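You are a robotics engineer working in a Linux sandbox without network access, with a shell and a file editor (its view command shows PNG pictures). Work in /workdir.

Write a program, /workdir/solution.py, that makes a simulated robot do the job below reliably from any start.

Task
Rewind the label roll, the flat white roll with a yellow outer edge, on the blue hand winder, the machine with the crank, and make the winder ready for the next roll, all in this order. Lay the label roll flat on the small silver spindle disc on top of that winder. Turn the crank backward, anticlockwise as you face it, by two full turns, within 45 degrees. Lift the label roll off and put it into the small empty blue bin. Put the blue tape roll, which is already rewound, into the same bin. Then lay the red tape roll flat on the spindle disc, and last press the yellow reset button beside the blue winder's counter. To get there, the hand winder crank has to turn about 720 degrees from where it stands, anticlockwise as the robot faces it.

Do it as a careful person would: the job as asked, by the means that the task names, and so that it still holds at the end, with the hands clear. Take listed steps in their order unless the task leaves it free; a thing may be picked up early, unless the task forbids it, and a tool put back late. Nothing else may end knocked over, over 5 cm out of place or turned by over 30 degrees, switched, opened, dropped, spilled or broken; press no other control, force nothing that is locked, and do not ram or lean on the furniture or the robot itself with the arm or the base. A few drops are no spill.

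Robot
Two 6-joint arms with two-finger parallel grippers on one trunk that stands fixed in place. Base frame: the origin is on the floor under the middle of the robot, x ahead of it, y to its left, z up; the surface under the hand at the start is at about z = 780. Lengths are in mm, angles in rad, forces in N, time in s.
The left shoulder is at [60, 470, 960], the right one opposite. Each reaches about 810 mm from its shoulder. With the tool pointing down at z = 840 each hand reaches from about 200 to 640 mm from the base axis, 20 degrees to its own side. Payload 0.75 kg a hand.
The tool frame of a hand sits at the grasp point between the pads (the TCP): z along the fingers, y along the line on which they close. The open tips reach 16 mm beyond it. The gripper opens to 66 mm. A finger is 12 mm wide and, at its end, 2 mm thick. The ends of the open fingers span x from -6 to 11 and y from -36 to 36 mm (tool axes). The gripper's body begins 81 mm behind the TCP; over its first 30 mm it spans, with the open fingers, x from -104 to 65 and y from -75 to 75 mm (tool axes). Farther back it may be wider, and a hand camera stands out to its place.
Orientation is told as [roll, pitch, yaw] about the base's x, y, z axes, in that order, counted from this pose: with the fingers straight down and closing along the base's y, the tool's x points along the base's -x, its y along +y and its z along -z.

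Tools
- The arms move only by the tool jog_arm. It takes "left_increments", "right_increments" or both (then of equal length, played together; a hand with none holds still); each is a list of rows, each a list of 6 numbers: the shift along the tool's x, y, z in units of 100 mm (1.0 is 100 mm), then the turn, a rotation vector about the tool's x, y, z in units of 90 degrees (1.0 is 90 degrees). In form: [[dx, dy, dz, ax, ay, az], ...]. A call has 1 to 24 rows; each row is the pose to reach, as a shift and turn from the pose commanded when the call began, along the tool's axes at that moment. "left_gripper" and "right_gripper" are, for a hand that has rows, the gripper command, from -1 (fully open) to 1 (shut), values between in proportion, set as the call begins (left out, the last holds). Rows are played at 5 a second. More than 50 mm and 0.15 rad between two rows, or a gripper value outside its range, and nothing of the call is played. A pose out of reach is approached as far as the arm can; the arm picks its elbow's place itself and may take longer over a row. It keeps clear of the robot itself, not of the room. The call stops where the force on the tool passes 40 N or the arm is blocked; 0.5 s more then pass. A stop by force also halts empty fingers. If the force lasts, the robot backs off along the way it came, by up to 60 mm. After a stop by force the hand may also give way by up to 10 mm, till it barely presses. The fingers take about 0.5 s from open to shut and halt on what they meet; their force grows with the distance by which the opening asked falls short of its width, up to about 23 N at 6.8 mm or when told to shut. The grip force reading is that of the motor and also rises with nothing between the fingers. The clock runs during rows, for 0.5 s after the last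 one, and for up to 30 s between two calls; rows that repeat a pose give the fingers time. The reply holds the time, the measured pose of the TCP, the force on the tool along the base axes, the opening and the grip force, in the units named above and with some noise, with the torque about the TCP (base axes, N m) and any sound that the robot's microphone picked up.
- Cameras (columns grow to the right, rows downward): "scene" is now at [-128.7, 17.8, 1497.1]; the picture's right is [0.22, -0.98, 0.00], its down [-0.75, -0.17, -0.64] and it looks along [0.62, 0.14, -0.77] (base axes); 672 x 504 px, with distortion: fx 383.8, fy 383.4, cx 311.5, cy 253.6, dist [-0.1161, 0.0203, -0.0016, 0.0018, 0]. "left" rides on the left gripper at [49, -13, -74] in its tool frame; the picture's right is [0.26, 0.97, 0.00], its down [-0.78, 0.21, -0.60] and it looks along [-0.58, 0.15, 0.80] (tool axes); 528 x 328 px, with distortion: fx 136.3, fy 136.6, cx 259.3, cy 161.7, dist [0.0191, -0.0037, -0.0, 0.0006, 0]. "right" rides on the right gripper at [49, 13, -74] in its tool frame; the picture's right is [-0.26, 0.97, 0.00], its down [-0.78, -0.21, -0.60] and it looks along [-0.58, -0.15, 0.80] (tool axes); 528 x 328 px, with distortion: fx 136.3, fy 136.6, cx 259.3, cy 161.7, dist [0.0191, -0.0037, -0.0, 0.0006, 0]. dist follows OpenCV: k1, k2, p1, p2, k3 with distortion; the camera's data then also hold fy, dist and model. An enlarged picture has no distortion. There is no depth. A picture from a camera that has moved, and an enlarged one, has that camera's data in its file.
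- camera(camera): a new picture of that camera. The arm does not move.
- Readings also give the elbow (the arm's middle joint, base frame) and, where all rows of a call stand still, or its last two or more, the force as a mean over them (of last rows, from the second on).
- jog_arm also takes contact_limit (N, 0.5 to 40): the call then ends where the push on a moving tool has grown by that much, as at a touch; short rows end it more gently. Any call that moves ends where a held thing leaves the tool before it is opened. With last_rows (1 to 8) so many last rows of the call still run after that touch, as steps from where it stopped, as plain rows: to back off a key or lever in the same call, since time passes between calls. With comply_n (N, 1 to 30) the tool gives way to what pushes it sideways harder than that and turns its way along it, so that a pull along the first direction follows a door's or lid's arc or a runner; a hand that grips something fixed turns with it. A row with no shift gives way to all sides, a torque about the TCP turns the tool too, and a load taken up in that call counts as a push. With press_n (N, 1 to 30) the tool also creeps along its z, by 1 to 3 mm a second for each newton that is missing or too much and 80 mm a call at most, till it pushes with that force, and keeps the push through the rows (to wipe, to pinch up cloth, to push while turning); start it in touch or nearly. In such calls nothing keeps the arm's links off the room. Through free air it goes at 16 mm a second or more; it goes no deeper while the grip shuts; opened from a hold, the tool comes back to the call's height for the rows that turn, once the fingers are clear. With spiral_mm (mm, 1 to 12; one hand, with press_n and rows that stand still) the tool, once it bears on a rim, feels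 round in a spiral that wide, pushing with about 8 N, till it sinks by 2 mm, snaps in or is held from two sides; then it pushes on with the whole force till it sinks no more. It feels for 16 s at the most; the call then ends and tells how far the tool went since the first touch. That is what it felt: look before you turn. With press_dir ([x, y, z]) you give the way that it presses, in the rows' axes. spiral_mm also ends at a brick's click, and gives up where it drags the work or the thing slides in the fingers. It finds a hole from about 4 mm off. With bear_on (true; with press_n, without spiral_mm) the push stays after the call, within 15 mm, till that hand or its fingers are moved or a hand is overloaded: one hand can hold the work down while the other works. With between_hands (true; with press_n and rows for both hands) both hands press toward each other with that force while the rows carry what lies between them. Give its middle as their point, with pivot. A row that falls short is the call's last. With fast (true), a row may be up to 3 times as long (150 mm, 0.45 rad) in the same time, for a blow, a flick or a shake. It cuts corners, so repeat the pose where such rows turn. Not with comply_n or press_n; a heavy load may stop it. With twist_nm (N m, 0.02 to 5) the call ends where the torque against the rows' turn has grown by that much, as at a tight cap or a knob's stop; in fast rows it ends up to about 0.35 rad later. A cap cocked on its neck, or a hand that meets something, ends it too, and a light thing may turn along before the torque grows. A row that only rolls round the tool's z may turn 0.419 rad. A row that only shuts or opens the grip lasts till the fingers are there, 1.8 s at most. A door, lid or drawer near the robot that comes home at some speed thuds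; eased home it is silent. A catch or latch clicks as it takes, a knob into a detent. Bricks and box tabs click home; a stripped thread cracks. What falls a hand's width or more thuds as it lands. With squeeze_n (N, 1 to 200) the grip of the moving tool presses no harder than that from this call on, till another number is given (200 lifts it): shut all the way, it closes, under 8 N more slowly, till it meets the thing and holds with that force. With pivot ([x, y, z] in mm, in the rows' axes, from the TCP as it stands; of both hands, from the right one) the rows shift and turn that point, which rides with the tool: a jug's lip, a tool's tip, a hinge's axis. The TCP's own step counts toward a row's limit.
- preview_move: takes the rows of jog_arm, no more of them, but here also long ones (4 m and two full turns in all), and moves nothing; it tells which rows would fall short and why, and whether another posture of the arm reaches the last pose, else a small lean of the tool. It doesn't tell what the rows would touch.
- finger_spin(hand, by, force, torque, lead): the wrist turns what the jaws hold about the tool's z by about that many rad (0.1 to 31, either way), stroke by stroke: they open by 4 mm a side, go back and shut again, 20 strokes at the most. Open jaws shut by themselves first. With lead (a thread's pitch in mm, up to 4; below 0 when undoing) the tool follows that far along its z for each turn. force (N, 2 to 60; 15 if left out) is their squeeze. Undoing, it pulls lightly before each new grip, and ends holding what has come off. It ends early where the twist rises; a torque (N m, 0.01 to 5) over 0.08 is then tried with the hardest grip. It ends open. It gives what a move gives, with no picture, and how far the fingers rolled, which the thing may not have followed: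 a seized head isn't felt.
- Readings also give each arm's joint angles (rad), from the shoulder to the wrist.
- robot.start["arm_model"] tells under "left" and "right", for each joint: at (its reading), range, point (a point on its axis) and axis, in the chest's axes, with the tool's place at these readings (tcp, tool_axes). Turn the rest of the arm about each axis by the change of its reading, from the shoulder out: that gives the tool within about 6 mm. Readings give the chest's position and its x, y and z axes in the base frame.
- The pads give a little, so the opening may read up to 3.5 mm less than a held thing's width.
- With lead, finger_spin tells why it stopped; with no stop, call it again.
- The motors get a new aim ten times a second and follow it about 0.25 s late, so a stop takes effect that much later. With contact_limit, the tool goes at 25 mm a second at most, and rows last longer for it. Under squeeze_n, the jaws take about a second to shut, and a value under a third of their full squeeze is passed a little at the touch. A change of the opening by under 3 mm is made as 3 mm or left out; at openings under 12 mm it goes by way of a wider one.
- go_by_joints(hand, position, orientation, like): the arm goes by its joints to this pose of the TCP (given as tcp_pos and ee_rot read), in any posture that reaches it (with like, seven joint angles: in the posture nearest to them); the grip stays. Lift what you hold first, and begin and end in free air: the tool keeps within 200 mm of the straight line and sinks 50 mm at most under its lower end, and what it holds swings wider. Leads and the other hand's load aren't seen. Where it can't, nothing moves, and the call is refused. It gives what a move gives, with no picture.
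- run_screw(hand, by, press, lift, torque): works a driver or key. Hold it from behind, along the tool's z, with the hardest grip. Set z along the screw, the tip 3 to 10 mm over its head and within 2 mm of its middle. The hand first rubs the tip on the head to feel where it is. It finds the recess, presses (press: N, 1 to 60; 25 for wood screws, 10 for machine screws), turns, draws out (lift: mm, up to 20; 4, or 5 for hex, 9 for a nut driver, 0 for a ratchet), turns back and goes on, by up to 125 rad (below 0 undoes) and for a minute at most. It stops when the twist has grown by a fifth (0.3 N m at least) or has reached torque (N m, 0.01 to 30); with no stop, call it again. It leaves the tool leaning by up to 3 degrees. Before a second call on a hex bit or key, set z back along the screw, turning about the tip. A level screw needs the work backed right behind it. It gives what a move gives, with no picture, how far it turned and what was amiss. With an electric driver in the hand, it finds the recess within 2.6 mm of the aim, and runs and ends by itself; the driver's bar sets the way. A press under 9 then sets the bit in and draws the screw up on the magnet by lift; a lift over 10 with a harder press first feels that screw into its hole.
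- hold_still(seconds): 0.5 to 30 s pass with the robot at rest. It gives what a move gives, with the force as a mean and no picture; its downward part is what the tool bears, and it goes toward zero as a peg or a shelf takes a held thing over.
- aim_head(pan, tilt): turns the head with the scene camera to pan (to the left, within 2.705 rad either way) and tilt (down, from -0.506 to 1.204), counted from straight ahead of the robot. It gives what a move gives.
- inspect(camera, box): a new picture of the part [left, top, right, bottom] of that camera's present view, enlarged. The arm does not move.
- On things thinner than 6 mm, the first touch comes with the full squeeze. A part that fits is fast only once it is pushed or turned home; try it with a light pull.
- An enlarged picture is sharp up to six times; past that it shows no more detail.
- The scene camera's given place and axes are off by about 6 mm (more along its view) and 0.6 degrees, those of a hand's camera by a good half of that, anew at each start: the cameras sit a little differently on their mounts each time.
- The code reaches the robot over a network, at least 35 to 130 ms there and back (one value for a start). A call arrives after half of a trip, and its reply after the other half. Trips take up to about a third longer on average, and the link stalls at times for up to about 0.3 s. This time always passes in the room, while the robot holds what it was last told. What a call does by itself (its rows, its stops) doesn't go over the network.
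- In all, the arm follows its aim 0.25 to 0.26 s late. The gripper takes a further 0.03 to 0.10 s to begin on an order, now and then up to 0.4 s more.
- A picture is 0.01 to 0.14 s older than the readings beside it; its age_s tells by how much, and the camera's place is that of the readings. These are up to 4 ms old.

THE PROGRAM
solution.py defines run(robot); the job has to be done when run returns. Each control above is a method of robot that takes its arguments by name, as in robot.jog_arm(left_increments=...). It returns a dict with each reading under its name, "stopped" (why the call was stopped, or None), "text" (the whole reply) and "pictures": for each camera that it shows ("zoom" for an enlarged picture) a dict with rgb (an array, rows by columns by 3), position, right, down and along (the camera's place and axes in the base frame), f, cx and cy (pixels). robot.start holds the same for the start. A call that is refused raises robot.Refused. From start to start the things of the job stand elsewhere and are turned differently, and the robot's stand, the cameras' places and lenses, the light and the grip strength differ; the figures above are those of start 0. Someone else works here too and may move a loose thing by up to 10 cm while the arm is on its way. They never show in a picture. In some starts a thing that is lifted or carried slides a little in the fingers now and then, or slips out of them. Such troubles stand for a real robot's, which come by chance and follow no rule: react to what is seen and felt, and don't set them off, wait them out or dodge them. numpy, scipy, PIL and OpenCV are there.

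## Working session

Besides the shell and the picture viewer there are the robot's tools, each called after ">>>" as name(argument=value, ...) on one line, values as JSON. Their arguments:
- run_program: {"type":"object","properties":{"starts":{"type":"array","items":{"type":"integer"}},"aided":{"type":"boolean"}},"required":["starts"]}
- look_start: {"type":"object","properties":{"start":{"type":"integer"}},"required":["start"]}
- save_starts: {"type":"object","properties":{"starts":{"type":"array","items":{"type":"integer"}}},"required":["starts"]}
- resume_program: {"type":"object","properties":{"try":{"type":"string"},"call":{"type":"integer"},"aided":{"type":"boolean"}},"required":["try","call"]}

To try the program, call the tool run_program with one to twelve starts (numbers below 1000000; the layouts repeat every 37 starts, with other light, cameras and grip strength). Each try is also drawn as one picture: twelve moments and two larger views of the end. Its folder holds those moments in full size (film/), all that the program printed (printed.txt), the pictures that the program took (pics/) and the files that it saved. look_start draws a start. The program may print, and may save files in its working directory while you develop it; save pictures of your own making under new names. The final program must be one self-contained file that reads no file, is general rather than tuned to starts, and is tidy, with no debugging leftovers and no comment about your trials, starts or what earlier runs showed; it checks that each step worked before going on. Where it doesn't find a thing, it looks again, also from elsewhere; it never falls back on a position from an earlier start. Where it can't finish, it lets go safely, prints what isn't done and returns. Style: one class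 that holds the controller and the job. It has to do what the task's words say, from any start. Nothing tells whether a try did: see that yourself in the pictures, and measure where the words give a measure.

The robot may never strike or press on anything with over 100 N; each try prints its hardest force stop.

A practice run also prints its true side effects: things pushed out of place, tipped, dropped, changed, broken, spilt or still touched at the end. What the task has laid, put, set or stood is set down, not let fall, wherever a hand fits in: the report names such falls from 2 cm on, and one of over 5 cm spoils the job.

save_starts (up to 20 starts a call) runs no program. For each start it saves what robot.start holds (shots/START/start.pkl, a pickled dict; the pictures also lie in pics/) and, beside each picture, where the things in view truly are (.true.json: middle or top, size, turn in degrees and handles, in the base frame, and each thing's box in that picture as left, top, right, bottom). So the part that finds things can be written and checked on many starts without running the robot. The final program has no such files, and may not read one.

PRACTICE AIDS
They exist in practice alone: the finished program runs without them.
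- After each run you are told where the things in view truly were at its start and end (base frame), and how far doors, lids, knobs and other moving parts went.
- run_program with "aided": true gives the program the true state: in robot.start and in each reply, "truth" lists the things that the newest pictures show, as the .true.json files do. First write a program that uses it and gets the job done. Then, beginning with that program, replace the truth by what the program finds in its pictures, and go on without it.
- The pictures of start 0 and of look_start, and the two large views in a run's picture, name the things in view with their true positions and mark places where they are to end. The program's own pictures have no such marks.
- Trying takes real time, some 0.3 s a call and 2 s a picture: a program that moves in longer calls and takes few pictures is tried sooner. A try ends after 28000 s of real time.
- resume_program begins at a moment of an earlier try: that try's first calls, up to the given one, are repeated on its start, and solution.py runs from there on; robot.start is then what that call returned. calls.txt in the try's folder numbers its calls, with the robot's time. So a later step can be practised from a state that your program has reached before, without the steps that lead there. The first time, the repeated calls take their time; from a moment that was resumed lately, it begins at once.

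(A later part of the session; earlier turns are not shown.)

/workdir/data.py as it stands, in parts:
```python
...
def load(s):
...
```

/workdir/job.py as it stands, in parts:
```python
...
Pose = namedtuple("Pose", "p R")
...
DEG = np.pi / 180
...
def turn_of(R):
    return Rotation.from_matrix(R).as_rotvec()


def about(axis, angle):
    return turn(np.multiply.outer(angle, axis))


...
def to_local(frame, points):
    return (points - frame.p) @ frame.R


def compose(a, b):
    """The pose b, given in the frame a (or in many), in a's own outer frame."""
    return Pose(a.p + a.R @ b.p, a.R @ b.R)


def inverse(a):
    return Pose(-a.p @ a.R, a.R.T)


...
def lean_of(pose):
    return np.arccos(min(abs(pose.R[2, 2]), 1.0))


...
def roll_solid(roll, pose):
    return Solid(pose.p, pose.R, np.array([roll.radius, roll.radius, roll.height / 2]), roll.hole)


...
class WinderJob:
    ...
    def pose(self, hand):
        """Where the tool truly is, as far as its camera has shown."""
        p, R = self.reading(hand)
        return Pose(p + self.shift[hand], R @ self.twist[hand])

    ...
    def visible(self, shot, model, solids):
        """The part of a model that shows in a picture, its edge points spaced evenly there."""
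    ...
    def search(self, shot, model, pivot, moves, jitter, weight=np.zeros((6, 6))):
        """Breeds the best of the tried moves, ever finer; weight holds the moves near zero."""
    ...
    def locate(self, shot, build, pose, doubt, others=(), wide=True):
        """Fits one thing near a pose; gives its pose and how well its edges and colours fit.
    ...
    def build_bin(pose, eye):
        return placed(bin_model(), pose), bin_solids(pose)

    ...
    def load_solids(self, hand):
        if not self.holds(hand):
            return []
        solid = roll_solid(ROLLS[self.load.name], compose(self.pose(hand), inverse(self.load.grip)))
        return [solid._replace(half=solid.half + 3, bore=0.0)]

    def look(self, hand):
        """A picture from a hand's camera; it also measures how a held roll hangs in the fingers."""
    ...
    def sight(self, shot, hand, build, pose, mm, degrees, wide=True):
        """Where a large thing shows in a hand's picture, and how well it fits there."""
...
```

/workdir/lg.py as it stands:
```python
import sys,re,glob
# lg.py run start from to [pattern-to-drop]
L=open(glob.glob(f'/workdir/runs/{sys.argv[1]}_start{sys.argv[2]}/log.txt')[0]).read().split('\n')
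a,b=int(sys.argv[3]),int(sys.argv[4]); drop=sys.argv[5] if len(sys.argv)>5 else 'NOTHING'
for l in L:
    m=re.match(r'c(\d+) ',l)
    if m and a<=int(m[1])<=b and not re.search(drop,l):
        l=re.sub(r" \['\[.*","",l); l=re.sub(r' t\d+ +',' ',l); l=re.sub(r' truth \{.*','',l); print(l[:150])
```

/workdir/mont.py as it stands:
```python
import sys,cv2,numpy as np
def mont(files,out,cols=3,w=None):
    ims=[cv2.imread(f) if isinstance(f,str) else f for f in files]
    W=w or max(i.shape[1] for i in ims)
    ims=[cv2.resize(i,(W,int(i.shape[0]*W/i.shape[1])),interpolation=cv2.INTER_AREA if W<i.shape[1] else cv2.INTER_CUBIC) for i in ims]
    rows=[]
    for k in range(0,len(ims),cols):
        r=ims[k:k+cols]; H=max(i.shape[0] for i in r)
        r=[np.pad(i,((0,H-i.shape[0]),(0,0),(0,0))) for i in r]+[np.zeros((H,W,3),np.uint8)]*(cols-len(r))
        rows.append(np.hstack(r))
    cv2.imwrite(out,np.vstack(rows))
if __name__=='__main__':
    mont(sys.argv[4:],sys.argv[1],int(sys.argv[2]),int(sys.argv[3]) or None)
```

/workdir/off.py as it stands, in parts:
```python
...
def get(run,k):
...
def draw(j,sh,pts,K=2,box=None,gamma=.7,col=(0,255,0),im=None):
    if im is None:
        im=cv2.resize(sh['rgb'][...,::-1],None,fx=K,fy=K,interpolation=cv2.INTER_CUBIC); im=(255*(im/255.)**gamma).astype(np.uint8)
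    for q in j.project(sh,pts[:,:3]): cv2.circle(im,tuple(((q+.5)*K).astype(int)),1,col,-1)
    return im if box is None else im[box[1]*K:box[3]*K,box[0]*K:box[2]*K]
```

```bash
cd /workdir && python3 lg.py 013 7 194 250 'find_roll|find_bin|gap|destin' | cut -c1-125; python3 t7.py 013 | grep -E "^(7|18|6|5|10|17):" | cut -c1-110
```

```text
c195 move r [327 3 855] err [0.7 0.1 -4.1] 0.2d n 1 F [-1 -2 -10]
c195 put 
c196 vantage #36 [0 90 0]
c197 travel r [360 -75 895] err [0.4 -2.3 3.7] tilt 3 q [0.90 0.48 1.43 0.03 1.15 0.71] r495 trim [1 -2 -3 2 3 -1]
c198 corr r [-3.4 8.5 -15.3] [-3.0 -2.2 -2.9] shift [-3.3 11.8 -15.2] tw [6.6 -2.5 2.5]
c198 sight_well #37 [0.64 0.64 0.66 0.66 0.65 0.65]
c199 move r [359 -166 896] err [-0.2 0.8 2.6] 0.5d n 1 F [13 12 -2]
c200 move r [359 -166 885] err [0.1 -0.4 0.9] 0.2d n 1 F [2 2 6]
c201 still_there #38 [0.19]
c202 sight_well #39 EXC Retry('the right camera does not show what it should')
c202 put #39 EXC Retry('the right camera does not show what it should')
c202 bring #39 EXC Retry('the right camera does not show what it should')
c202 withdraw 
c202 bring label roll bin
c203 travel r [426 -384 882] err [1.9 0.2 3.0] tilt 4 q [0.13 0.18 1.90 0.15 1.04 -0.09] r399 trim [1 4 0 1 2 -2]
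c204 put 
c205 vantage #41 [0 90 0]
c206 travel r [366 -75 899] err [-0.0 -0.1 -2.9] tilt 4 q [0.86 0.46 1.44 0.09 1.14 0.77] r493 trim [1 1 -0 1 3 1]
c207 corr r [-4.5 4.7 -4.8] [-1.5 -1.9 0.9] shift [-7.5 15.9 -19.1] tw [8.1 -4.3 1.5]
c207 sight_well #42 [0.73 0.73 0.72 0.73 0.71 0.58]
c208 move r [366 -165 896] err [-0.7 1.4 -1.3] 0.1d n 1 F [14 12 -1]
c209 move r [366 -165 885] err [-1.0 -0.9 0.6] 0.3d n 1 F [3 2 7]
c210 still_there #43 [0.32]
c211 corr r [0.7 11.5 12.4] [1.0 0.0 0.3] shift [-6.8 27.4 -6.7] tw [7.1 -4.2 1.2]
c211 sight_well #44 [0.42 0.50 0.54 0.48 0.35 0.24]
c212 move r [365 -165 884] err [1.2 -0.7 0.6] 0.2d n 1 F [3 3 6]
c216 move r [365 -165 838] err [-0.8 -0.9 -0.4] 0.7d n 4 F [-0 -2 10]
c217 move r [373 -173 838] err [-2.6 -0.1 -2.5] 1.2d n 1 F [-13 -8 6]
c218 move r [373 -173 834] err [-2.1 -3.1 -6.3] 1.0d n 1 F [2 1 5]
c219 move r [373 -173 830] err [-2.4 -1.7 -2.3] 0.9d n 1 F [-1 -2 -6]
c220 move r [373 -173 826] err [-2.3 -0.5 -4.6] 0.9d n 1 F [4 1 6]
c221 move r [373 -173 822] err [-2.4 -2.1 -2.8] 0.9d n 1 F [7 7 -2]
c222 move r [373 -173 818] err [-1.7 0.1 -5.5] 0.5d n 1 F [-2 -3 5]
c223 move r [373 -173 814] err [-0.0 -1.1 -1.7] 0.8d n 1 F [2 2 -4]
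c224 move r [373 -173 810] err [-1.8 -1.0 -3.4] 0.8d n 1 F [4 3 9]
c225 move r [373 -173 806] err [-1.8 -0.6 -2.4] 0.7d n 1 F [4 4 11]
c226 move r [373 -173 802] err [-1.8 -0.5 -1.1] 0.5d n 1 F [4 5 14]
c227 move r [373 -173 798] err [-1.6 -0.4 -0.7] 0.5d n 1 F [2 4 13]
c228 move r [373 -173 794] err [-0.7 -0.2 2.5] 0.6d n 1 F [2 2 22]
c229 move r [373 -173 790] err [-0.2 0.1 6.3] 0.7d n 1 F [3 -0 28]
c230 move r [373 -173 786] err [0.9 0.7 10.3] 0.9d n 1 F [1 -2 32]
c231 push #44 got 41.7 of 53
c233 move r [373 -172 816] err [-4.1 -1.9 -5.8] 1.6d n 1 F [-1 -2 -10]
c234 move r [369 -174 846] err [-1.4 -1.7 -3.0] 0.7d n 1 F [-1 -1 -10]
c234 bring label roll bin
c235 travel r [320 -500 1000] err [-1.1 0.9 2.0] tilt 15 q [-0.33 -0.38 2.15 0.18 1.22 -0.32] r340 trim [-1 10 3 3 -1 0]
c237 bring blue tape roll bin
c237 pick blue tape roll
c239 travel r [492 -90 863] err [-1.4 0.1 -2.1] tilt 2 q [0.67 0.79 1.01 0.08 1.26 1.14] r557 trim [-2 -0 -3 2 2 0]
c240 corr r [3.6 -5.9 14.3] [1.1 -0.2 -0.0] shift [-0.1 11.8 9.9] tw [6.0 -3.9 1.2]
c243 move r [492 -90 830] err [-0.3 -0.2 -1.1] 0.2d n 3 F [20 17 -3]
c244 move r [492 -90 830] err [0.2 -0.8 -1.0] 0.3d n 1 F [-5 -4 -7]
c245 corr r [0.4 -6.4 -3.9] [2.5 -0.0 -0.0] shift [0.3 5.4 6.1] tw [3.8 -2.7 1.3]
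c246 move r [492 -90 830] err [-0.9 0.7 2.1] 0.4d n 1 F [-20 -16 0]
c247 move r [492 -90 803] err [0.2 0.1 1.4] 0.3d n 1 F [3 3 10]
c249 move r [492 -90 853] err [-1.4 -0.7 -7.6] 0.8d n 1 F [-1 -1 -9]
c249 put 
c250 vantage #48 [30 30 0]
5:32 l l tilt52 yaw-0 true[ 22.  41. 108.] before[ 1. -6. -1.] after[-0.  0. -1.]
5:41 l l tilt48 yaw-0 true[ -2.  71. 107.] before[-8. -3. -1.] after[-1.  1. -2.]
5:43 l l tilt47 yaw-0 true[-38.   1.  96.] before[ 1.  3. -2.] after[ 2.  2. -0.]
5:48 r b tilt20 yaw-0 true[103.  -7. 101.] before[-0. -0. -0.] after[ 2. -2. -0.]
6:32 l l tilt36 yaw-0 true[  4. 100. 108.] before[-15.  -3.   5.] after[-1.  2. -0.]
6:38 l b tilt21 yaw-0 true[ 54. -10. 101.] before[-8.  1.  6.] after[-2.  1.  1.]
7:37 r l tilt6 yaw-1 true[ 50.  -5. 105.] before[-0. -0.  1.] after[-2. -0.  1.]
7:39 r l tilt4 yaw-1 true[-46.  -9. 106.] before[  7.   4. -13.] after[20.  5. -6.]
7:42 r l tilt5 yaw-0 true[ 46.  -8. 114.] before[  6.   4. -11.] after[ 10.   7. -15.]
7:44 r l tilt4 yaw-0 true[-51. -11. 108.] before[ 12.   7. -15.] after[24.  6. -3.]
7:49 r b tilt7 yaw-0 true[ 83. -18. 103.] before[-1.  0.  2.] after[-1. -3. 12.]
10:32 l l tilt31 yaw-0 true[ -6. 100. 110.] before[-7. -6.  1.] after[  0. -12.   6.]
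10:36 l l tilt43 yaw-0 true[ 23. 112. 112.] before[ -3. -15.  -3.] after[ -4.   0. -12.]
10:40 l l tilt40 yaw-0 true[ 23. 107. 100.] before[-1. -9.  6.] after[ 1.  1. -1.]
10:42 l l tilt38 yaw-0 true[-37.   0. 104.] before[ 0.  3. -0.] after[0. 0. 0.]
10:47 l b tilt25 yaw-0 true[ 54. -12. 104.] before[-5.  1.  1.] after[-2.  2. -0.]
17:32 l l tilt23 yaw-1 true[ 66. -18. 118.] before[-12.   8.   1.] after[-1. -1.  1.]
17:36 l l tilt24 yaw-1 true[ 52. -11. 114.] before[-2. -1.  0.] after[-2. -4.  4.]
17:42 l b tilt31 yaw-1 true[ 55. -15. 105.] before[-3.  6.  1.] after[-3. -2.  1.]
18:32 l l tilt24 yaw-0 true[-40.  17. 110.] before[ 2. -5.  3.] after[-4. -2. -5.]
18:38 r b tilt25 yaw-0 true[114.  14. 107.] before[-2.  1. -2.] after[ 4. -1. -2.]
```

```bash
cd /workdir && python3 - <<'E'
import cv2,numpy as np
ims=[cv2.imread(f'runs/013_start{s}/ov/{k:03d}.jpg') for s,k in((7,37),(7,42),(7,44),(10,32),(10,36),(18,32))]
ims=[(255*(i/255.)**.6).astype(np.uint8)[:420,60:960] for i in ims]
cv2.imwrite('v/a.png',np.vstack([np.hstack(ims[:2]),np.hstack(ims[2:4]),np.hstack(ims[4:])]))
E
```

```text
(no output)
```

View /workdir/v/a.png

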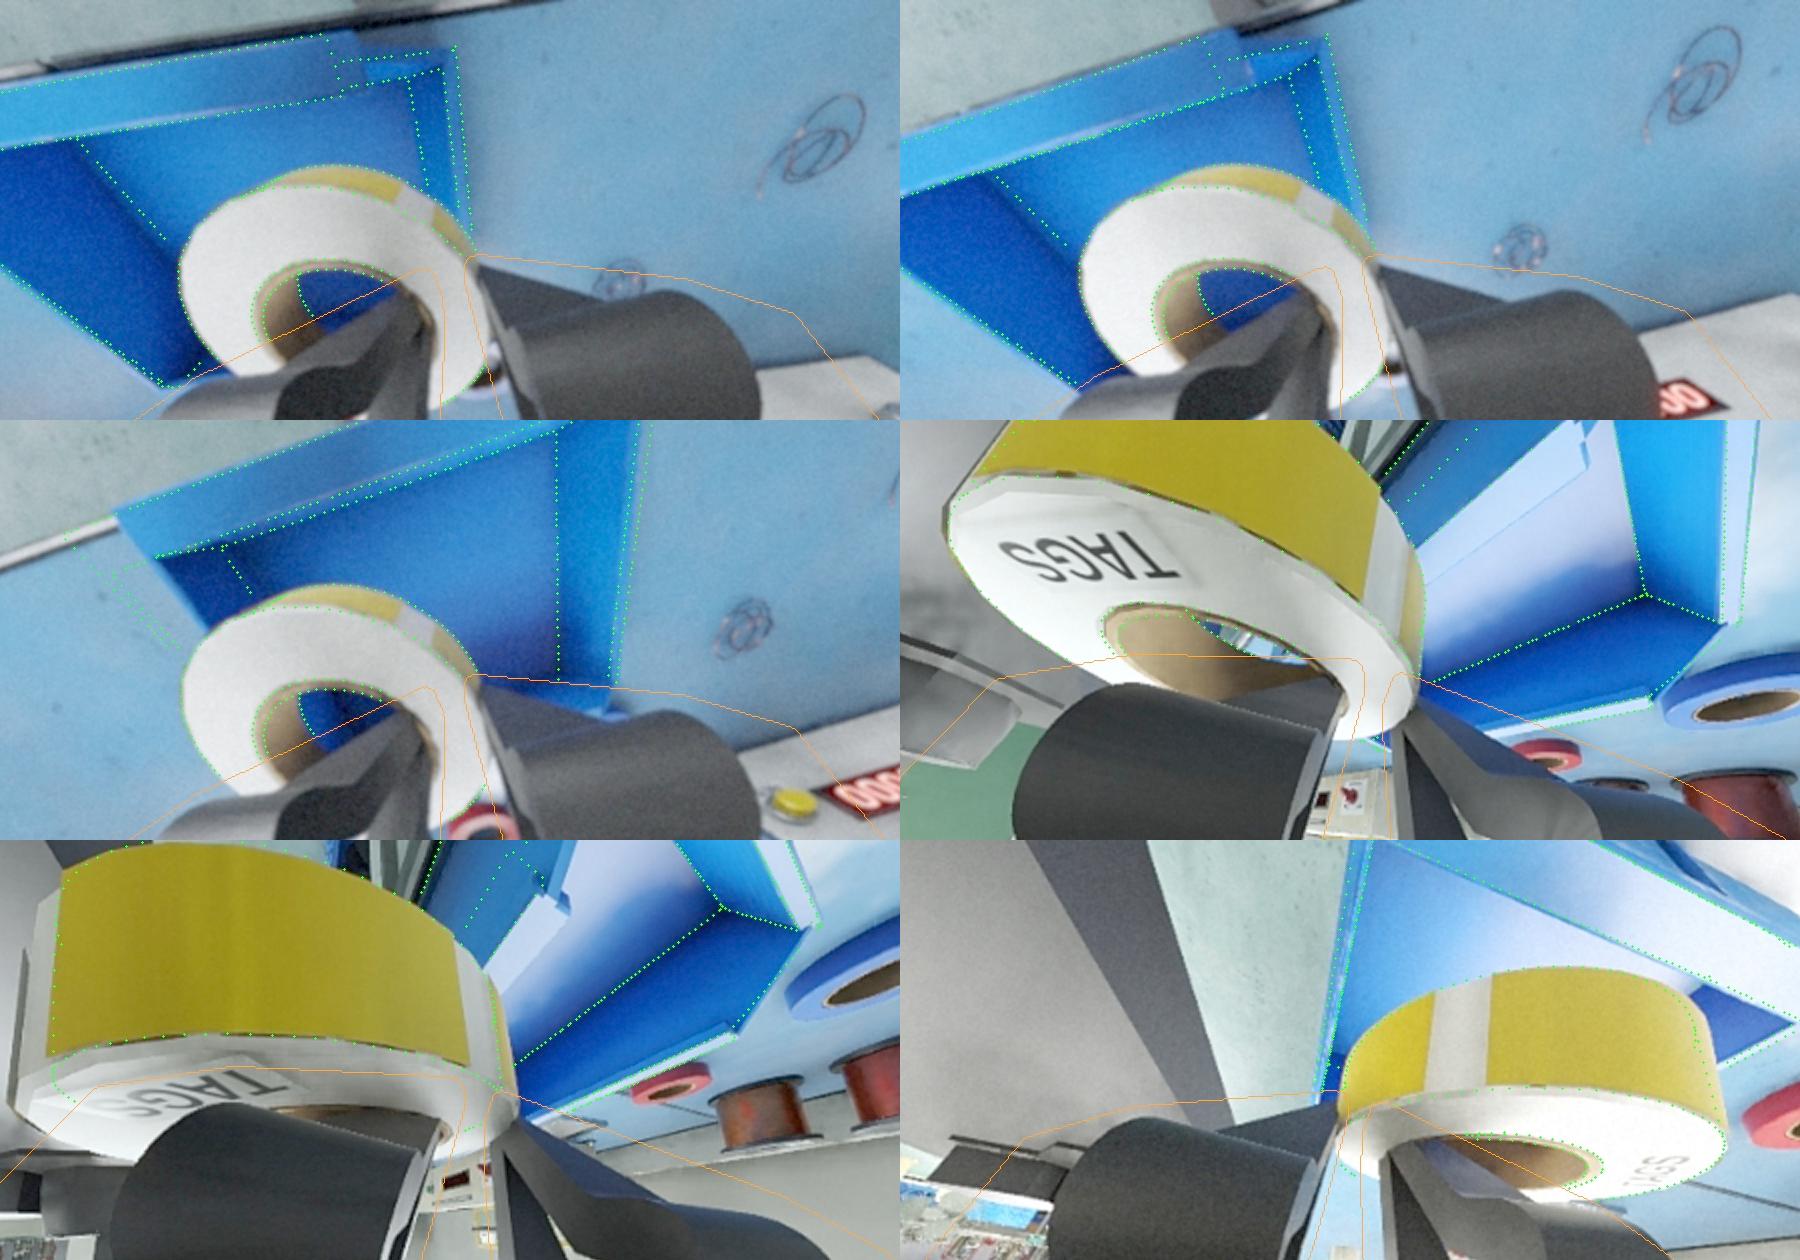

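```bash
cd /workdir && cat > t13.py <<'E'
from off import *
import sys
def truepose(j,sh,tr):
    """bin pose in the belief frame such that the held roll has its true place in the bin"""
    h=sh['cam']; B=[t for t in tr if t['name']=='wound bin'][0]; Bp=Pose(np.array(B['centre'][:2]+[780.]),about(Z,(B['yaw']-90)*DEG))
    bel=compose(j.pose(h),inverse(j.load.grip)).p
    R=min([t for t in tr if 'roll' in t['name'] and 'centre' in t],key=lambda t:np.linalg.norm(t['centre']-bel))
    return Pose(bel-Bp.R@to_local(Bp,np.array(R['centre'])),Bp.R),bel
if __name__=='__main__':
  ims=[]
  for a in sys.argv[1:]:
    r,s,k=a.split(':'); j,sh,tr=get(f'{r}_start{s}',int(k)); h=sh['cam']; j.look(h)
    P,bel=truepose(j,sh,tr); piv=Pose(bel,np.eye(3)); off=compose(inverse(piv),P); oth=j.load_solids(h)
    fits=[j.locate(sh,lambda at,eye:j.build_bin(compose(at,off),eye),piv,np.array([1,1,1,3*DEG,3*DEG,3*DEG]),oth) for _ in range(4)]
    at,sc=max(fits,key=lambda f:f[1][0]); print(a,at.p-bel,turn_of(at.R)/DEG,sc)
    m,so=j.build_bin(compose(at,off),sh['frame'].p); m=j.visible(sh,m,so+oth)
    ims.append(draw(j,sh,m.edges,K=3,gamma=.6,col=(0,0,255))[:560,:1584])
  cv2.imwrite('v/a.png',np.vstack(ims))
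E
python3 t13.py 013:7:37 013:7:49 013:6:32; python3 - <<'E'
import pickle
raw,st,tr=pickle.load(open('/workdir/runs/013_start7/raw/037.pkl','rb')); print([t for t in tr if t['name']=='wound bin'])
E
```

```text
013:7:37 [-0.02  0.11  0.11] [-2.72 -1.06  3.46] [0.67 1.  ]
013:7:49 [-0.19  0.2  -0.09] [ 4.93 -0.52  0.39] [0.61 0.31]
013:6:32 [0.81 0.1  0.2 ] [-0.31 -0.99  2.14] [0.68 0.96]
[{'name': 'wound bin', 'centre': [360.0, -165.0, 815.0], 'size': [146.0, 200.0, 70.0], 'yaw': 180.0, 'tilt': 0, 'foot_top_z': [780.0, 850.0]}]
```

View /workdir/v/a.png

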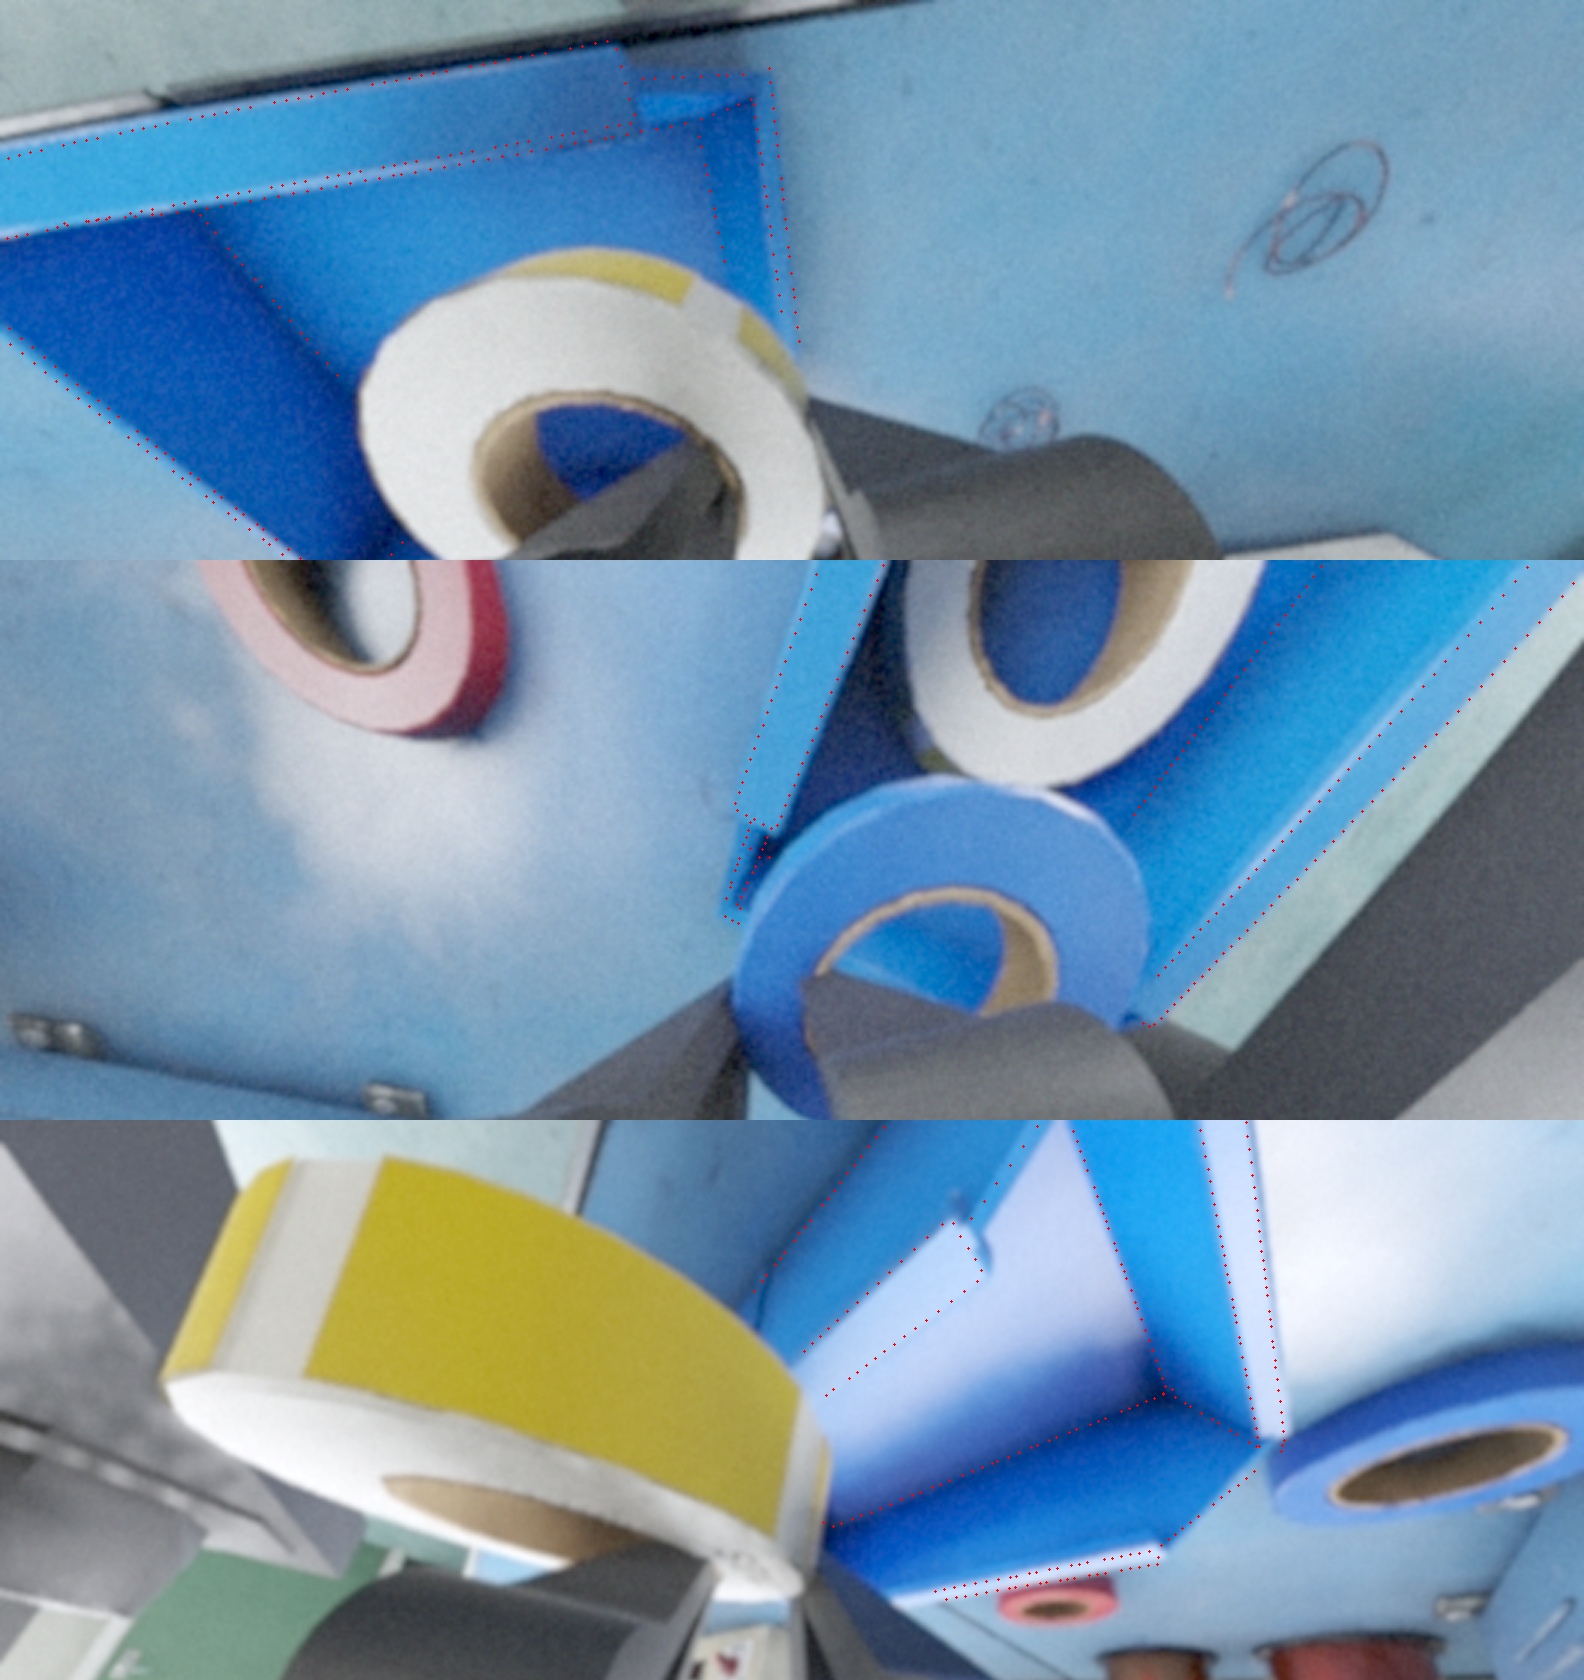

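```bash
cd /workdir && grep -n "vantage #31" runs/013_start18/log.txt | cut -c1-40; python3 lg.py 013 18 155 192 'find_roll|find_bin|destin' | cut -c1-125 | tail -32; echo; python3 lg.py 013 10 172 203 'find_roll|find_bin|destin|bring' | cut -c1-135; grep -h "load #3[0-9]" runs/013_start{10,5,17,18}/log.txt | cut -c1-130
```

```text
189:c177 t276    vantage #31 [0 0 0]
c162 pick label roll
c163 gap l 39 -> 38.9
c164 travel l [660 269 1031] err [-0.5 1.2 -3.5] tilt 38 q [-0.29 0.64 0.86 -0.16 0.99 0.26] r573 trim [-1 2 -9 1 6 -2]
c165 corr l [1.6 -4.1 1.8] [0.1 0.2 0.0] shift [-11.5 9.2 0.1] tw [-0.0 0.7 1.0]
c168 move l [660 269 1002] err [-1.3 -0.4 -1.8] 0.4d n 3 F [-19 4 -8]
c169 move l [660 269 1002] err [-1.1 -0.5 -0.4] 0.1d n 1 F [-21 5 -6]
c170 corr l [0.7 0.0 -0.3] [0.3 0.1 0.0] shift [-10.9 9.2 -0.2] tw [-0.1 1.0 1.1]
c171 move l [660 269 1002] err [0.4 -0.5 0.5] 0.2d n 1 F [15 -6 -0]
c174 move l [660 269 971] err [-0.7 0.9 -1.7] 0.4d n 3 F [-8 2 1]
c175 gap l 0 -> 16.2
c176 move l [660 269 1021] err [-0.2 -0.3 -5.2] 0.8d n 1 F [-1 2 -9]
c176 put 
c177 load #31 [0.72 0.93] d [1.8 2.5 2.3] [-0.4 -0.5 -0.0] grip [-1.7 -38.9 11.5] gap 16.2
c177 vantage #31 [0 0 0]
c179 travel l [279 -117 903] err [0.4 -0.8 0.2] tilt 28 q [-1.14 0.80 0.94 -0.24 0.96 0.50] r565 trim [-0 -5 2 -1 -5 0]
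c180 load #32 [0.78 0.92] d [-8.1 0.6 -0.5] [-0.1 -0.6 -0.0] grip [6.6 -39.6 11.9] gap 14.0
c180 corr l [-4.6 2.3 -3.3] [3.7 -0.8 0.4] shift [-15.5 11.5 -3.5] tw [-1.0 4.7 1.2]
c180 sight_well #32 [0.71 0.64 0.72 0.74 0.56 0.14]
c181 move l [279 -126 902] err [1.3 -0.1 -0.8] 0.4d n 1 F [-12 25 -1]
c182 move l [279 -126 891] err [1.3 0.1 0.7] 0.4d n 1 F [2 -6 6]
c183 load #33 [0.77 0.89] d [-0.7 -1.1 0.3] [-0.2 0.0 -0.0] grip [7.3 -38.5 11.5] gap 14.0
c183 corr l [1.0 0.5 -0.4] [-0.1 0.1 -0.2] shift [-14.5 12.0 -3.8] tw [-0.8 4.7 1.3]
c183 still_there #33 [0.73]
c184 move l [280 -126 890] err [-0.9 0.4 -0.1] 0.3d n 1 F [-12 27 -2]
c185 move l [280 -126 844] err [-1.2 -0.8 0.0] 0.1d n 1 F [-0 3 5]
c186 move l [272 -119 844] err [2.7 -0.8 -0.5] 0.5d n 1 F [14 -27 -4]
c187 move l [272 -119 840] err [2.9 -1.1 3.0] 0.6d n 1 F [9 -14 4]
c188 move l [272 -119 836] err [2.7 -1.0 5.1] 0.9d n 1 F [6 -9 7]
c189 move l [272 -119 832] err [1.6 0.2 4.6] 0.2d n 1 F [-4 12 6]
c190 move l [272 -119 828] err [0.8 1.1 2.0] 0.2d n 1 F [-2 7 5]
c191 move l [272 -119 824] err [1.1 0.7 2.1] 0.2d n 1 F [-3 8 6]
c192 move l [272 -119 820] err [1.1 0.5 0.5] 0.4d n 1 F [-2 5 5]

c172 load #31 [0.83 0.91] d [-3.4 -0.7 0.6] [-0.7 -0.8 0.0] grip [3.5 36.8 13.8] gap 16.2
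c172 vantage #31 [-90 30 0]
c174 travel l [291 -51 901] err [1.9 -1.0 4.9] tilt 32 q [-1.17 0.48 1.52 0.09 0.60 -0.19] r478 trim [-1 -4 2 1 -1 -4]
c175 load #32 [0.76 0.86] d [2.4 -1.7 -0.4] [-0.4 -0.3 -0.0] grip [1.2 38.5 14.5] gap 16.0
c175 corr l [7.0 6.4 2.2] [-0.2 4.5 -0.3] shift [11.0 3.7 6.6] tw [2.3 0.7 -1.0]
c175 sight_well #32 [0.76 0.75 0.75 0.75 0.31 0.39]
c176 move l [381 -78 901] err [-0.8 0.6 0.9] 0.1d n 1 F [-11 20 -1]
c178 move l [381 -78 890] err [0.7 1.2 -1.0] 0.5d n 2 F [-1 2 -8]
c179 load #33 [0.76 0.72] d [-0.9 0.5 0.7] [0.4 0.1 0.0] grip [2.0 38.1 13.5] gap 16.0
c179 corr l [0.4 -0.3 0.9] [0.0 0.0 -0.0] shift [11.3 3.4 7.5] tw [2.3 0.7 -0.9]
c179 still_there #33 [0.41]
c181 move l [381 -79 889] err [-0.8 1.5 -1.7] 0.4d n 2 F [3 -7 -1]
c185 put #33 EXC Retry('the left hand does not get where it should')
c185 withdraw 
c186 move l [387 -82 898] err [-9.8 5.0 -34.3] 4.9d n 1 F [0 0 -10]
c188 travel l [436 458 884] err [-2.1 -0.5 -3.9] tilt 37 q [-0.05 -0.03 2.48 0.40 0.05 -0.31] r252 trim [-5 6 1 22 7 -16]
c189 put 
c190 load #35 [0.47 0.78] d [3.1 -2.3 -1.4] [-11.1 12.4 -0.3] grip [-5.3 36.8 21.8] gap 16.4
c190 vantage #35 [-90 60 0]
c191 travel l [291 -21 914] err [1.1 1.6 -3.5] tilt 41 q [-1.22 0.37 1.80 0.65 0.34 -0.46] r422 trim [-5 2 2 17 2 -15]
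c192 load #36 [0.58 0.84] d [1.4 -3.5 3.2] [-4.0 -1.9 -0.7] grip [-6.5 38.8 21.5] gap 16.2
c192 corr l [-4.3 -1.0 -0.3] [-0.9 0.2 -0.9] shift [7.1 2.4 7.2] tw [3.1 -0.4 -0.7]
c192 sight_well #36 [0.77 0.77 0.76 0.36 0.27 0.36]
c193 move l [382 -80 914] err [-1.8 1.8 -5.4] 0.5d n 1 F [-9 18 -1]
c194 move l [382 -80 903] err [-0.4 -1.8 1.4] 0.3d n 1 F [-4 6 4]
c195 load #37 [0.61 0.70] d [-1.0 -0.2 0.6] [-0.1 -1.9 -0.0] grip [-4.8 38.9 21.2] gap 16.2
c195 corr l [-0.4 0.0 0.4] [-0.1 0.1 0.1] shift [6.7 2.4 7.6] tw [3.2 -0.4 -0.8]
c195 still_there #37 [0.36]
c197 move l [383 -81 902] err [1.4 0.8 -1.4] 0.4d n 2 F [3 -6 -5]
c201 put #37 EXC Retry('the left hand does not get where it should')
c201 withdraw 
c202 move l [387 -83 911] err [-6.8 4.6 -33.5] 4.5d n 1 F [0 2 -7]
c172 t270    load #31 [0.83 0.91] d [-3.4 -0.7 0.6] [-0.7 -0.8 0.0] grip [3.5 36.8 13.8] gap 16.2
c175 t279    load #32 [0.76 0.86] d [2.4 -1.7 -0.4] [-0.4 -0.3 -0.0] grip [1.2 38.5 14.5] gap 16.0
c179 t284    load #33 [0.76 0.72] d [-0.9 0.5 0.7] [0.4 0.1 0.0] grip [2.0 38.1 13.5] gap 16.0
c190 t302    load #35 [0.47 0.78] d [3.1 -2.3 -1.4] [-11.1 12.4 -0.3] grip [-5.3 36.8 21.8] gap 16.4
c192 t312    load #36 [0.58 0.84] d [1.4 -3.5 3.2] [-4.0 -1.9 -0.7] grip [-6.5 38.8 21.5] gap 16.2
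c195 t316    load #37 [0.61 0.70] d [-1.0 -0.2 0.6] [-0.1 -1.9 -0.0] grip [-4.8 38.9 21.2] gap 16.2
c206 t335    load #39 [0.68 0.76] d [-4.8 0.5 4.6] [-3.9 -2.6 -0.1] grip [0.7 37.2 19.2] gap 16.0
c172 t276    load #31 [0.72 0.93] d [-3.5 1.7 1.2] [2.2 -0.2 0.0] grip [3.5 -37.5 13.7] gap 14.0
c175 t285    load #32 [0.79 0.83] d [0.6 -0.0 -1.2] [0.5 0.6 -0.0] grip [2.8 -37.3 15.3] gap 14.0
c181 t291    load #33 [0.83 0.60] d [-0.7 -1.3 0.5] [-0.4 -0.2 0.0] grip [3.6 -36.2 14.5] gap 14.0
c192 t309    load #35 [0.71 0.93] d [-0.6 0.7 0.6] [-0.2 -4.2 0.0] grip [5.2 -36.9 13.4] gap 14.0
c195 t319    load #36 [0.73 0.90] d [1.2 -0.6 -0.1] [0.1 0.3 0.0] grip [3.9 -36.3 13.6] gap 14.0
c165 t254    load #31 [0.79 0.90] d [0.7 1.3 0.8] [0.2 0.2 -0.0] grip [-0.7 -37.5 13.7] gap 16.2
c168 t263    load #32 [0.79 0.89] d [-0.3 -1.3 0.9] [-1.1 -1.3 -0.2] grip [0.0 -36.5 12.1] gap 16.2
c171 t268    load #33 [0.84 0.86] d [-0.9 -0.4 -0.7] [0.2 0.9 0.0] grip [0.7 -36.1 12.9] gap 16.2
c175 t274    load #35 [0.79 0.85] d [3.8 1.6 -2.6] [-0.9 -5.0 -0.1] grip [-1.6 -37.9 15.1] gap 15.4
c177 t283    load #36 [0.83 0.87] d [0.2 -0.7 0.5] [-0.1 1.1 -0.0] grip [-2.1 -37.2 14.5] gap 15.4
c180 t287    load #37 [0.86 0.85] d [-0.2 -0.1 -0.4] [0.5 0.0 0.0] grip [-1.9 -37.1 15.2] gap 15.4
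c177 t276    load #31 [0.72 0.93] d [1.8 2.5 2.3] [-0.4 -0.5 -0.0] grip [-1.7 -38.9 11.5] gap 16.2
c180 t284    load #32 [0.78 0.92] d [-8.1 0.6 -0.5] [-0.1 -0.6 -0.0] grip [6.6 -39.6 11.9] gap 14.0
c183 t288    load #33 [0.77 0.89] d [-0.7 -1.1 0.3] [-0.2 0.0 -0.0] grip [7.3 -38.5 11.5] gap 14.0
c219 t332    load #37 [0.75 0.99] d [2.1 -3.9 0.0] [-0.2 0.0 -0.0] grip [-2.2 33.6 14.4] gap 15.1
c221 t338    load #38 [0.83 0.88] d [0.4 1.3 -1.8] [-0.8 2.2 -0.1] grip [-3.2 32.0 16.6] gap 15.1
c225 t342    load #39 [0.72 0.83] d [-0.3 -1.6 -0.8] [-0.1 0.9 -0.0] grip [-3.3 33.6 17.3] gap 15.1
```

```bash
cd /workdir && cat > t14.py <<'E'
from t13 import *
import re
def cases(runs):
  for run in runs:
    for d in sorted(glob.glob(f'runs/{run}_start*'),key=lambda d:int(d.split('start')[1])):
        b=0;first=1
        for l in open(d+'/log.txt'):
            if re.search(r' bring \w+ .* bin',l): b=1
            if re.search(r' bring .* disc| wind |press_reset',l): b=0
            if ' put ' in l and 'EXC' not in l: first=1
            if b and 'sight_well' in l and first: yield '/workdir/'+d,int(re.search(r'#(\d+)',l)[1]); first=0
def one(a):
    d,k=a; j,sh,tr=get(d,k); h=sh['cam']; j.look(h); oth=j.load_solids(h)+[roll_solid(ROLLS[n],p) for n,p in j.rolls.items()]
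    P,bel=truepose(j,sh,tr); piv=Pose(bel,np.eye(3)); off=compose(inverse(piv),P)
    fits=[j.locate(sh,lambda at,eye:j.build_bin(compose(at,off),eye),piv,np.array([1.5,1.5,1.5,3*DEG,3*DEG,3*DEG]),oth) for _ in range(3)]
    at,sc=max(fits,key=lambda f:f[1][0]); true=to_local(P,bel)
    F=[j.sight(sh,h,j.build_bin,j.bin,mm,3.) for mm in (4,7,7,11,11,18)]
    e=lambda B:to_local(B,bel)-true
    return (d[-11:],k,lean_of(j.pose(h))/DEG,e(j.bin),turn_of(at.R)/DEG,sc[0],[(e(B),s,turn_of(B.R@j.bin.R.T)/DEG) for B,s in F])
if __name__=='__main__':
    from multiprocessing import Pool
    R=Pool(2).map(one,list(cases(sys.argv[1:]))); pickle.dump(R,open('v/t14.pkl','wb'))
    for n,k,t,e0,w,s,F in R:
        b=max(F,key=lambda f:f[1]); 
        if np.abs(b[0]).max()>5: print(n,k,f'tilt{t:.0f} before{e0.round()} w{w.round()} true{s:.2f} best{b[1]:.2f}{b[0].round()}',' '.join(f'{np.linalg.norm(f[0]):.0f}/{f[1]:.2f}' for f in F))
    print(len(R),'prior sd',np.array([r[3] for r in R if '013' in r[0]]).std(0),np.array([r[4] for r in R]).std(0))
E
time python3 t14.py 012 013
```

```text
/012_start4 31 tilt34 before[-17.  -1.   5.] w[-3. -2. -1.] true0.62 best0.66[-17.   1.   4.] 17/0.66 18/0.64 18/0.64 18/0.64 18/0.64 18/0.64
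/012_start9 42 tilt14 before[-24.  21.   0.] w[ 1. -2. -0.] true0.68 best0.60[-3. 11. 10.] 24/0.43 17/0.58 19/0.56 17/0.58 15/0.60 17/0.58
012_start26 31 tilt41 before[10. -7.  4.] w[-1. -2.  1.] true0.69 best0.66[ 6. -3.  3.] 11/0.63 10/0.63 9/0.65 8/0.65 9/0.66 8/0.66
012_start26 34 tilt33 before[ 7. -7.  3.] w[-1.  3. -1.] true0.61 best0.57[ 3. -6.  3.] 11/0.53 9/0.55 10/0.56 7/0.57 11/0.54 7/0.56
012_start26 41 tilt41 before[ 4.  1. -7.] w[1. 1. 3.] true0.72 best0.68[ 7. -1.  2.] 7/0.68 10/0.68 8/0.68 13/0.67 15/0.67 13/0.66
012_start27 54 tilt12 before[1. 4. 1.] w[-2. -2. -1.] true0.68 best0.72[7. 2. 4.] 3/0.71 4/0.71 5/0.70 7/0.71 5/0.71 9/0.72
012_start29 52 tilt18 before[-1. -2. -0.] w[ 3.  2. -1.] true0.43 best0.45[-10.  -7.  14.] 3/0.43 4/0.42 5/0.43 17/0.44 19/0.44 18/0.45
012_start34 33 tilt32 before[-13.   7.  -4.] w[2. 1. 1.] true0.49 best0.50[-8. -0.  7.] 11/0.48 11/0.50 11/0.47 9/0.49 10/0.50 11/0.48
012_start36 48 tilt3 before[ 8. -1.  2.] w[-2. -5.  0.] true0.63 best0.68[10.  3. -1.] 10/0.67 10/0.68 10/0.67 10/0.66 10/0.68 11/0.66
/013_start7 37 tilt3 before[-0. -0.  1.] w[-3. -1.  3.] true0.66 best0.67[  7.   3. -11.] 2/0.66 3/0.65 6/0.65 7/0.64 7/0.64 14/0.67
/013_start7 42 tilt3 before[  6.   4. -11.] w[-6. -0. -1.] true0.72 best0.73[ 10.   7. -14.] 16/0.71 18/0.72 18/0.72 18/0.72 14/0.71 19/0.73
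/013_start7 49 tilt6 before[-1.  0.  2.] w[ 5. -1.  1.] true0.59 best0.56[-2. -1.  9.] 9/0.56 14/0.55 14/0.55 15/0.53 15/0.48 17/0.51
013_start10 36 tilt40 before[ -3. -15.  -3.] w[2. 1. 2.] true0.64 best0.76[ -4. -11.  -3.] 12/0.76 12/0.76 12/0.76 12/0.76 12/0.76 12/0.76
013_start12 37 tilt11 before[ 2. -3. -1.] w[ 2. -1.  1.] true0.68 best0.81[-2. -6. -1.] 6/0.80 6/0.81 6/0.79 7/0.80 5/0.76 7/0.76
013_start13 37 tilt3 before[ 4. -0.  0.] w[-1. -0. -3.] true0.75 best0.79[-1. -6.  1.] 3/0.73 6/0.78 6/0.79 4/0.75 7/0.78 6/0.77
013_start17 42 tilt30 before[-3.  6.  1.] w[ 1.  0. -1.] true0.66 best0.67[-3.  5. -1.] 6/0.65 6/0.64 6/0.67 6/0.64 6/0.64 4/0.66
56 prior sd [4.83 4.46 3.11] [1.85 1.6  1.46]
real	1m14.353s
user	2m6.427s
sys	0m18.168s
```

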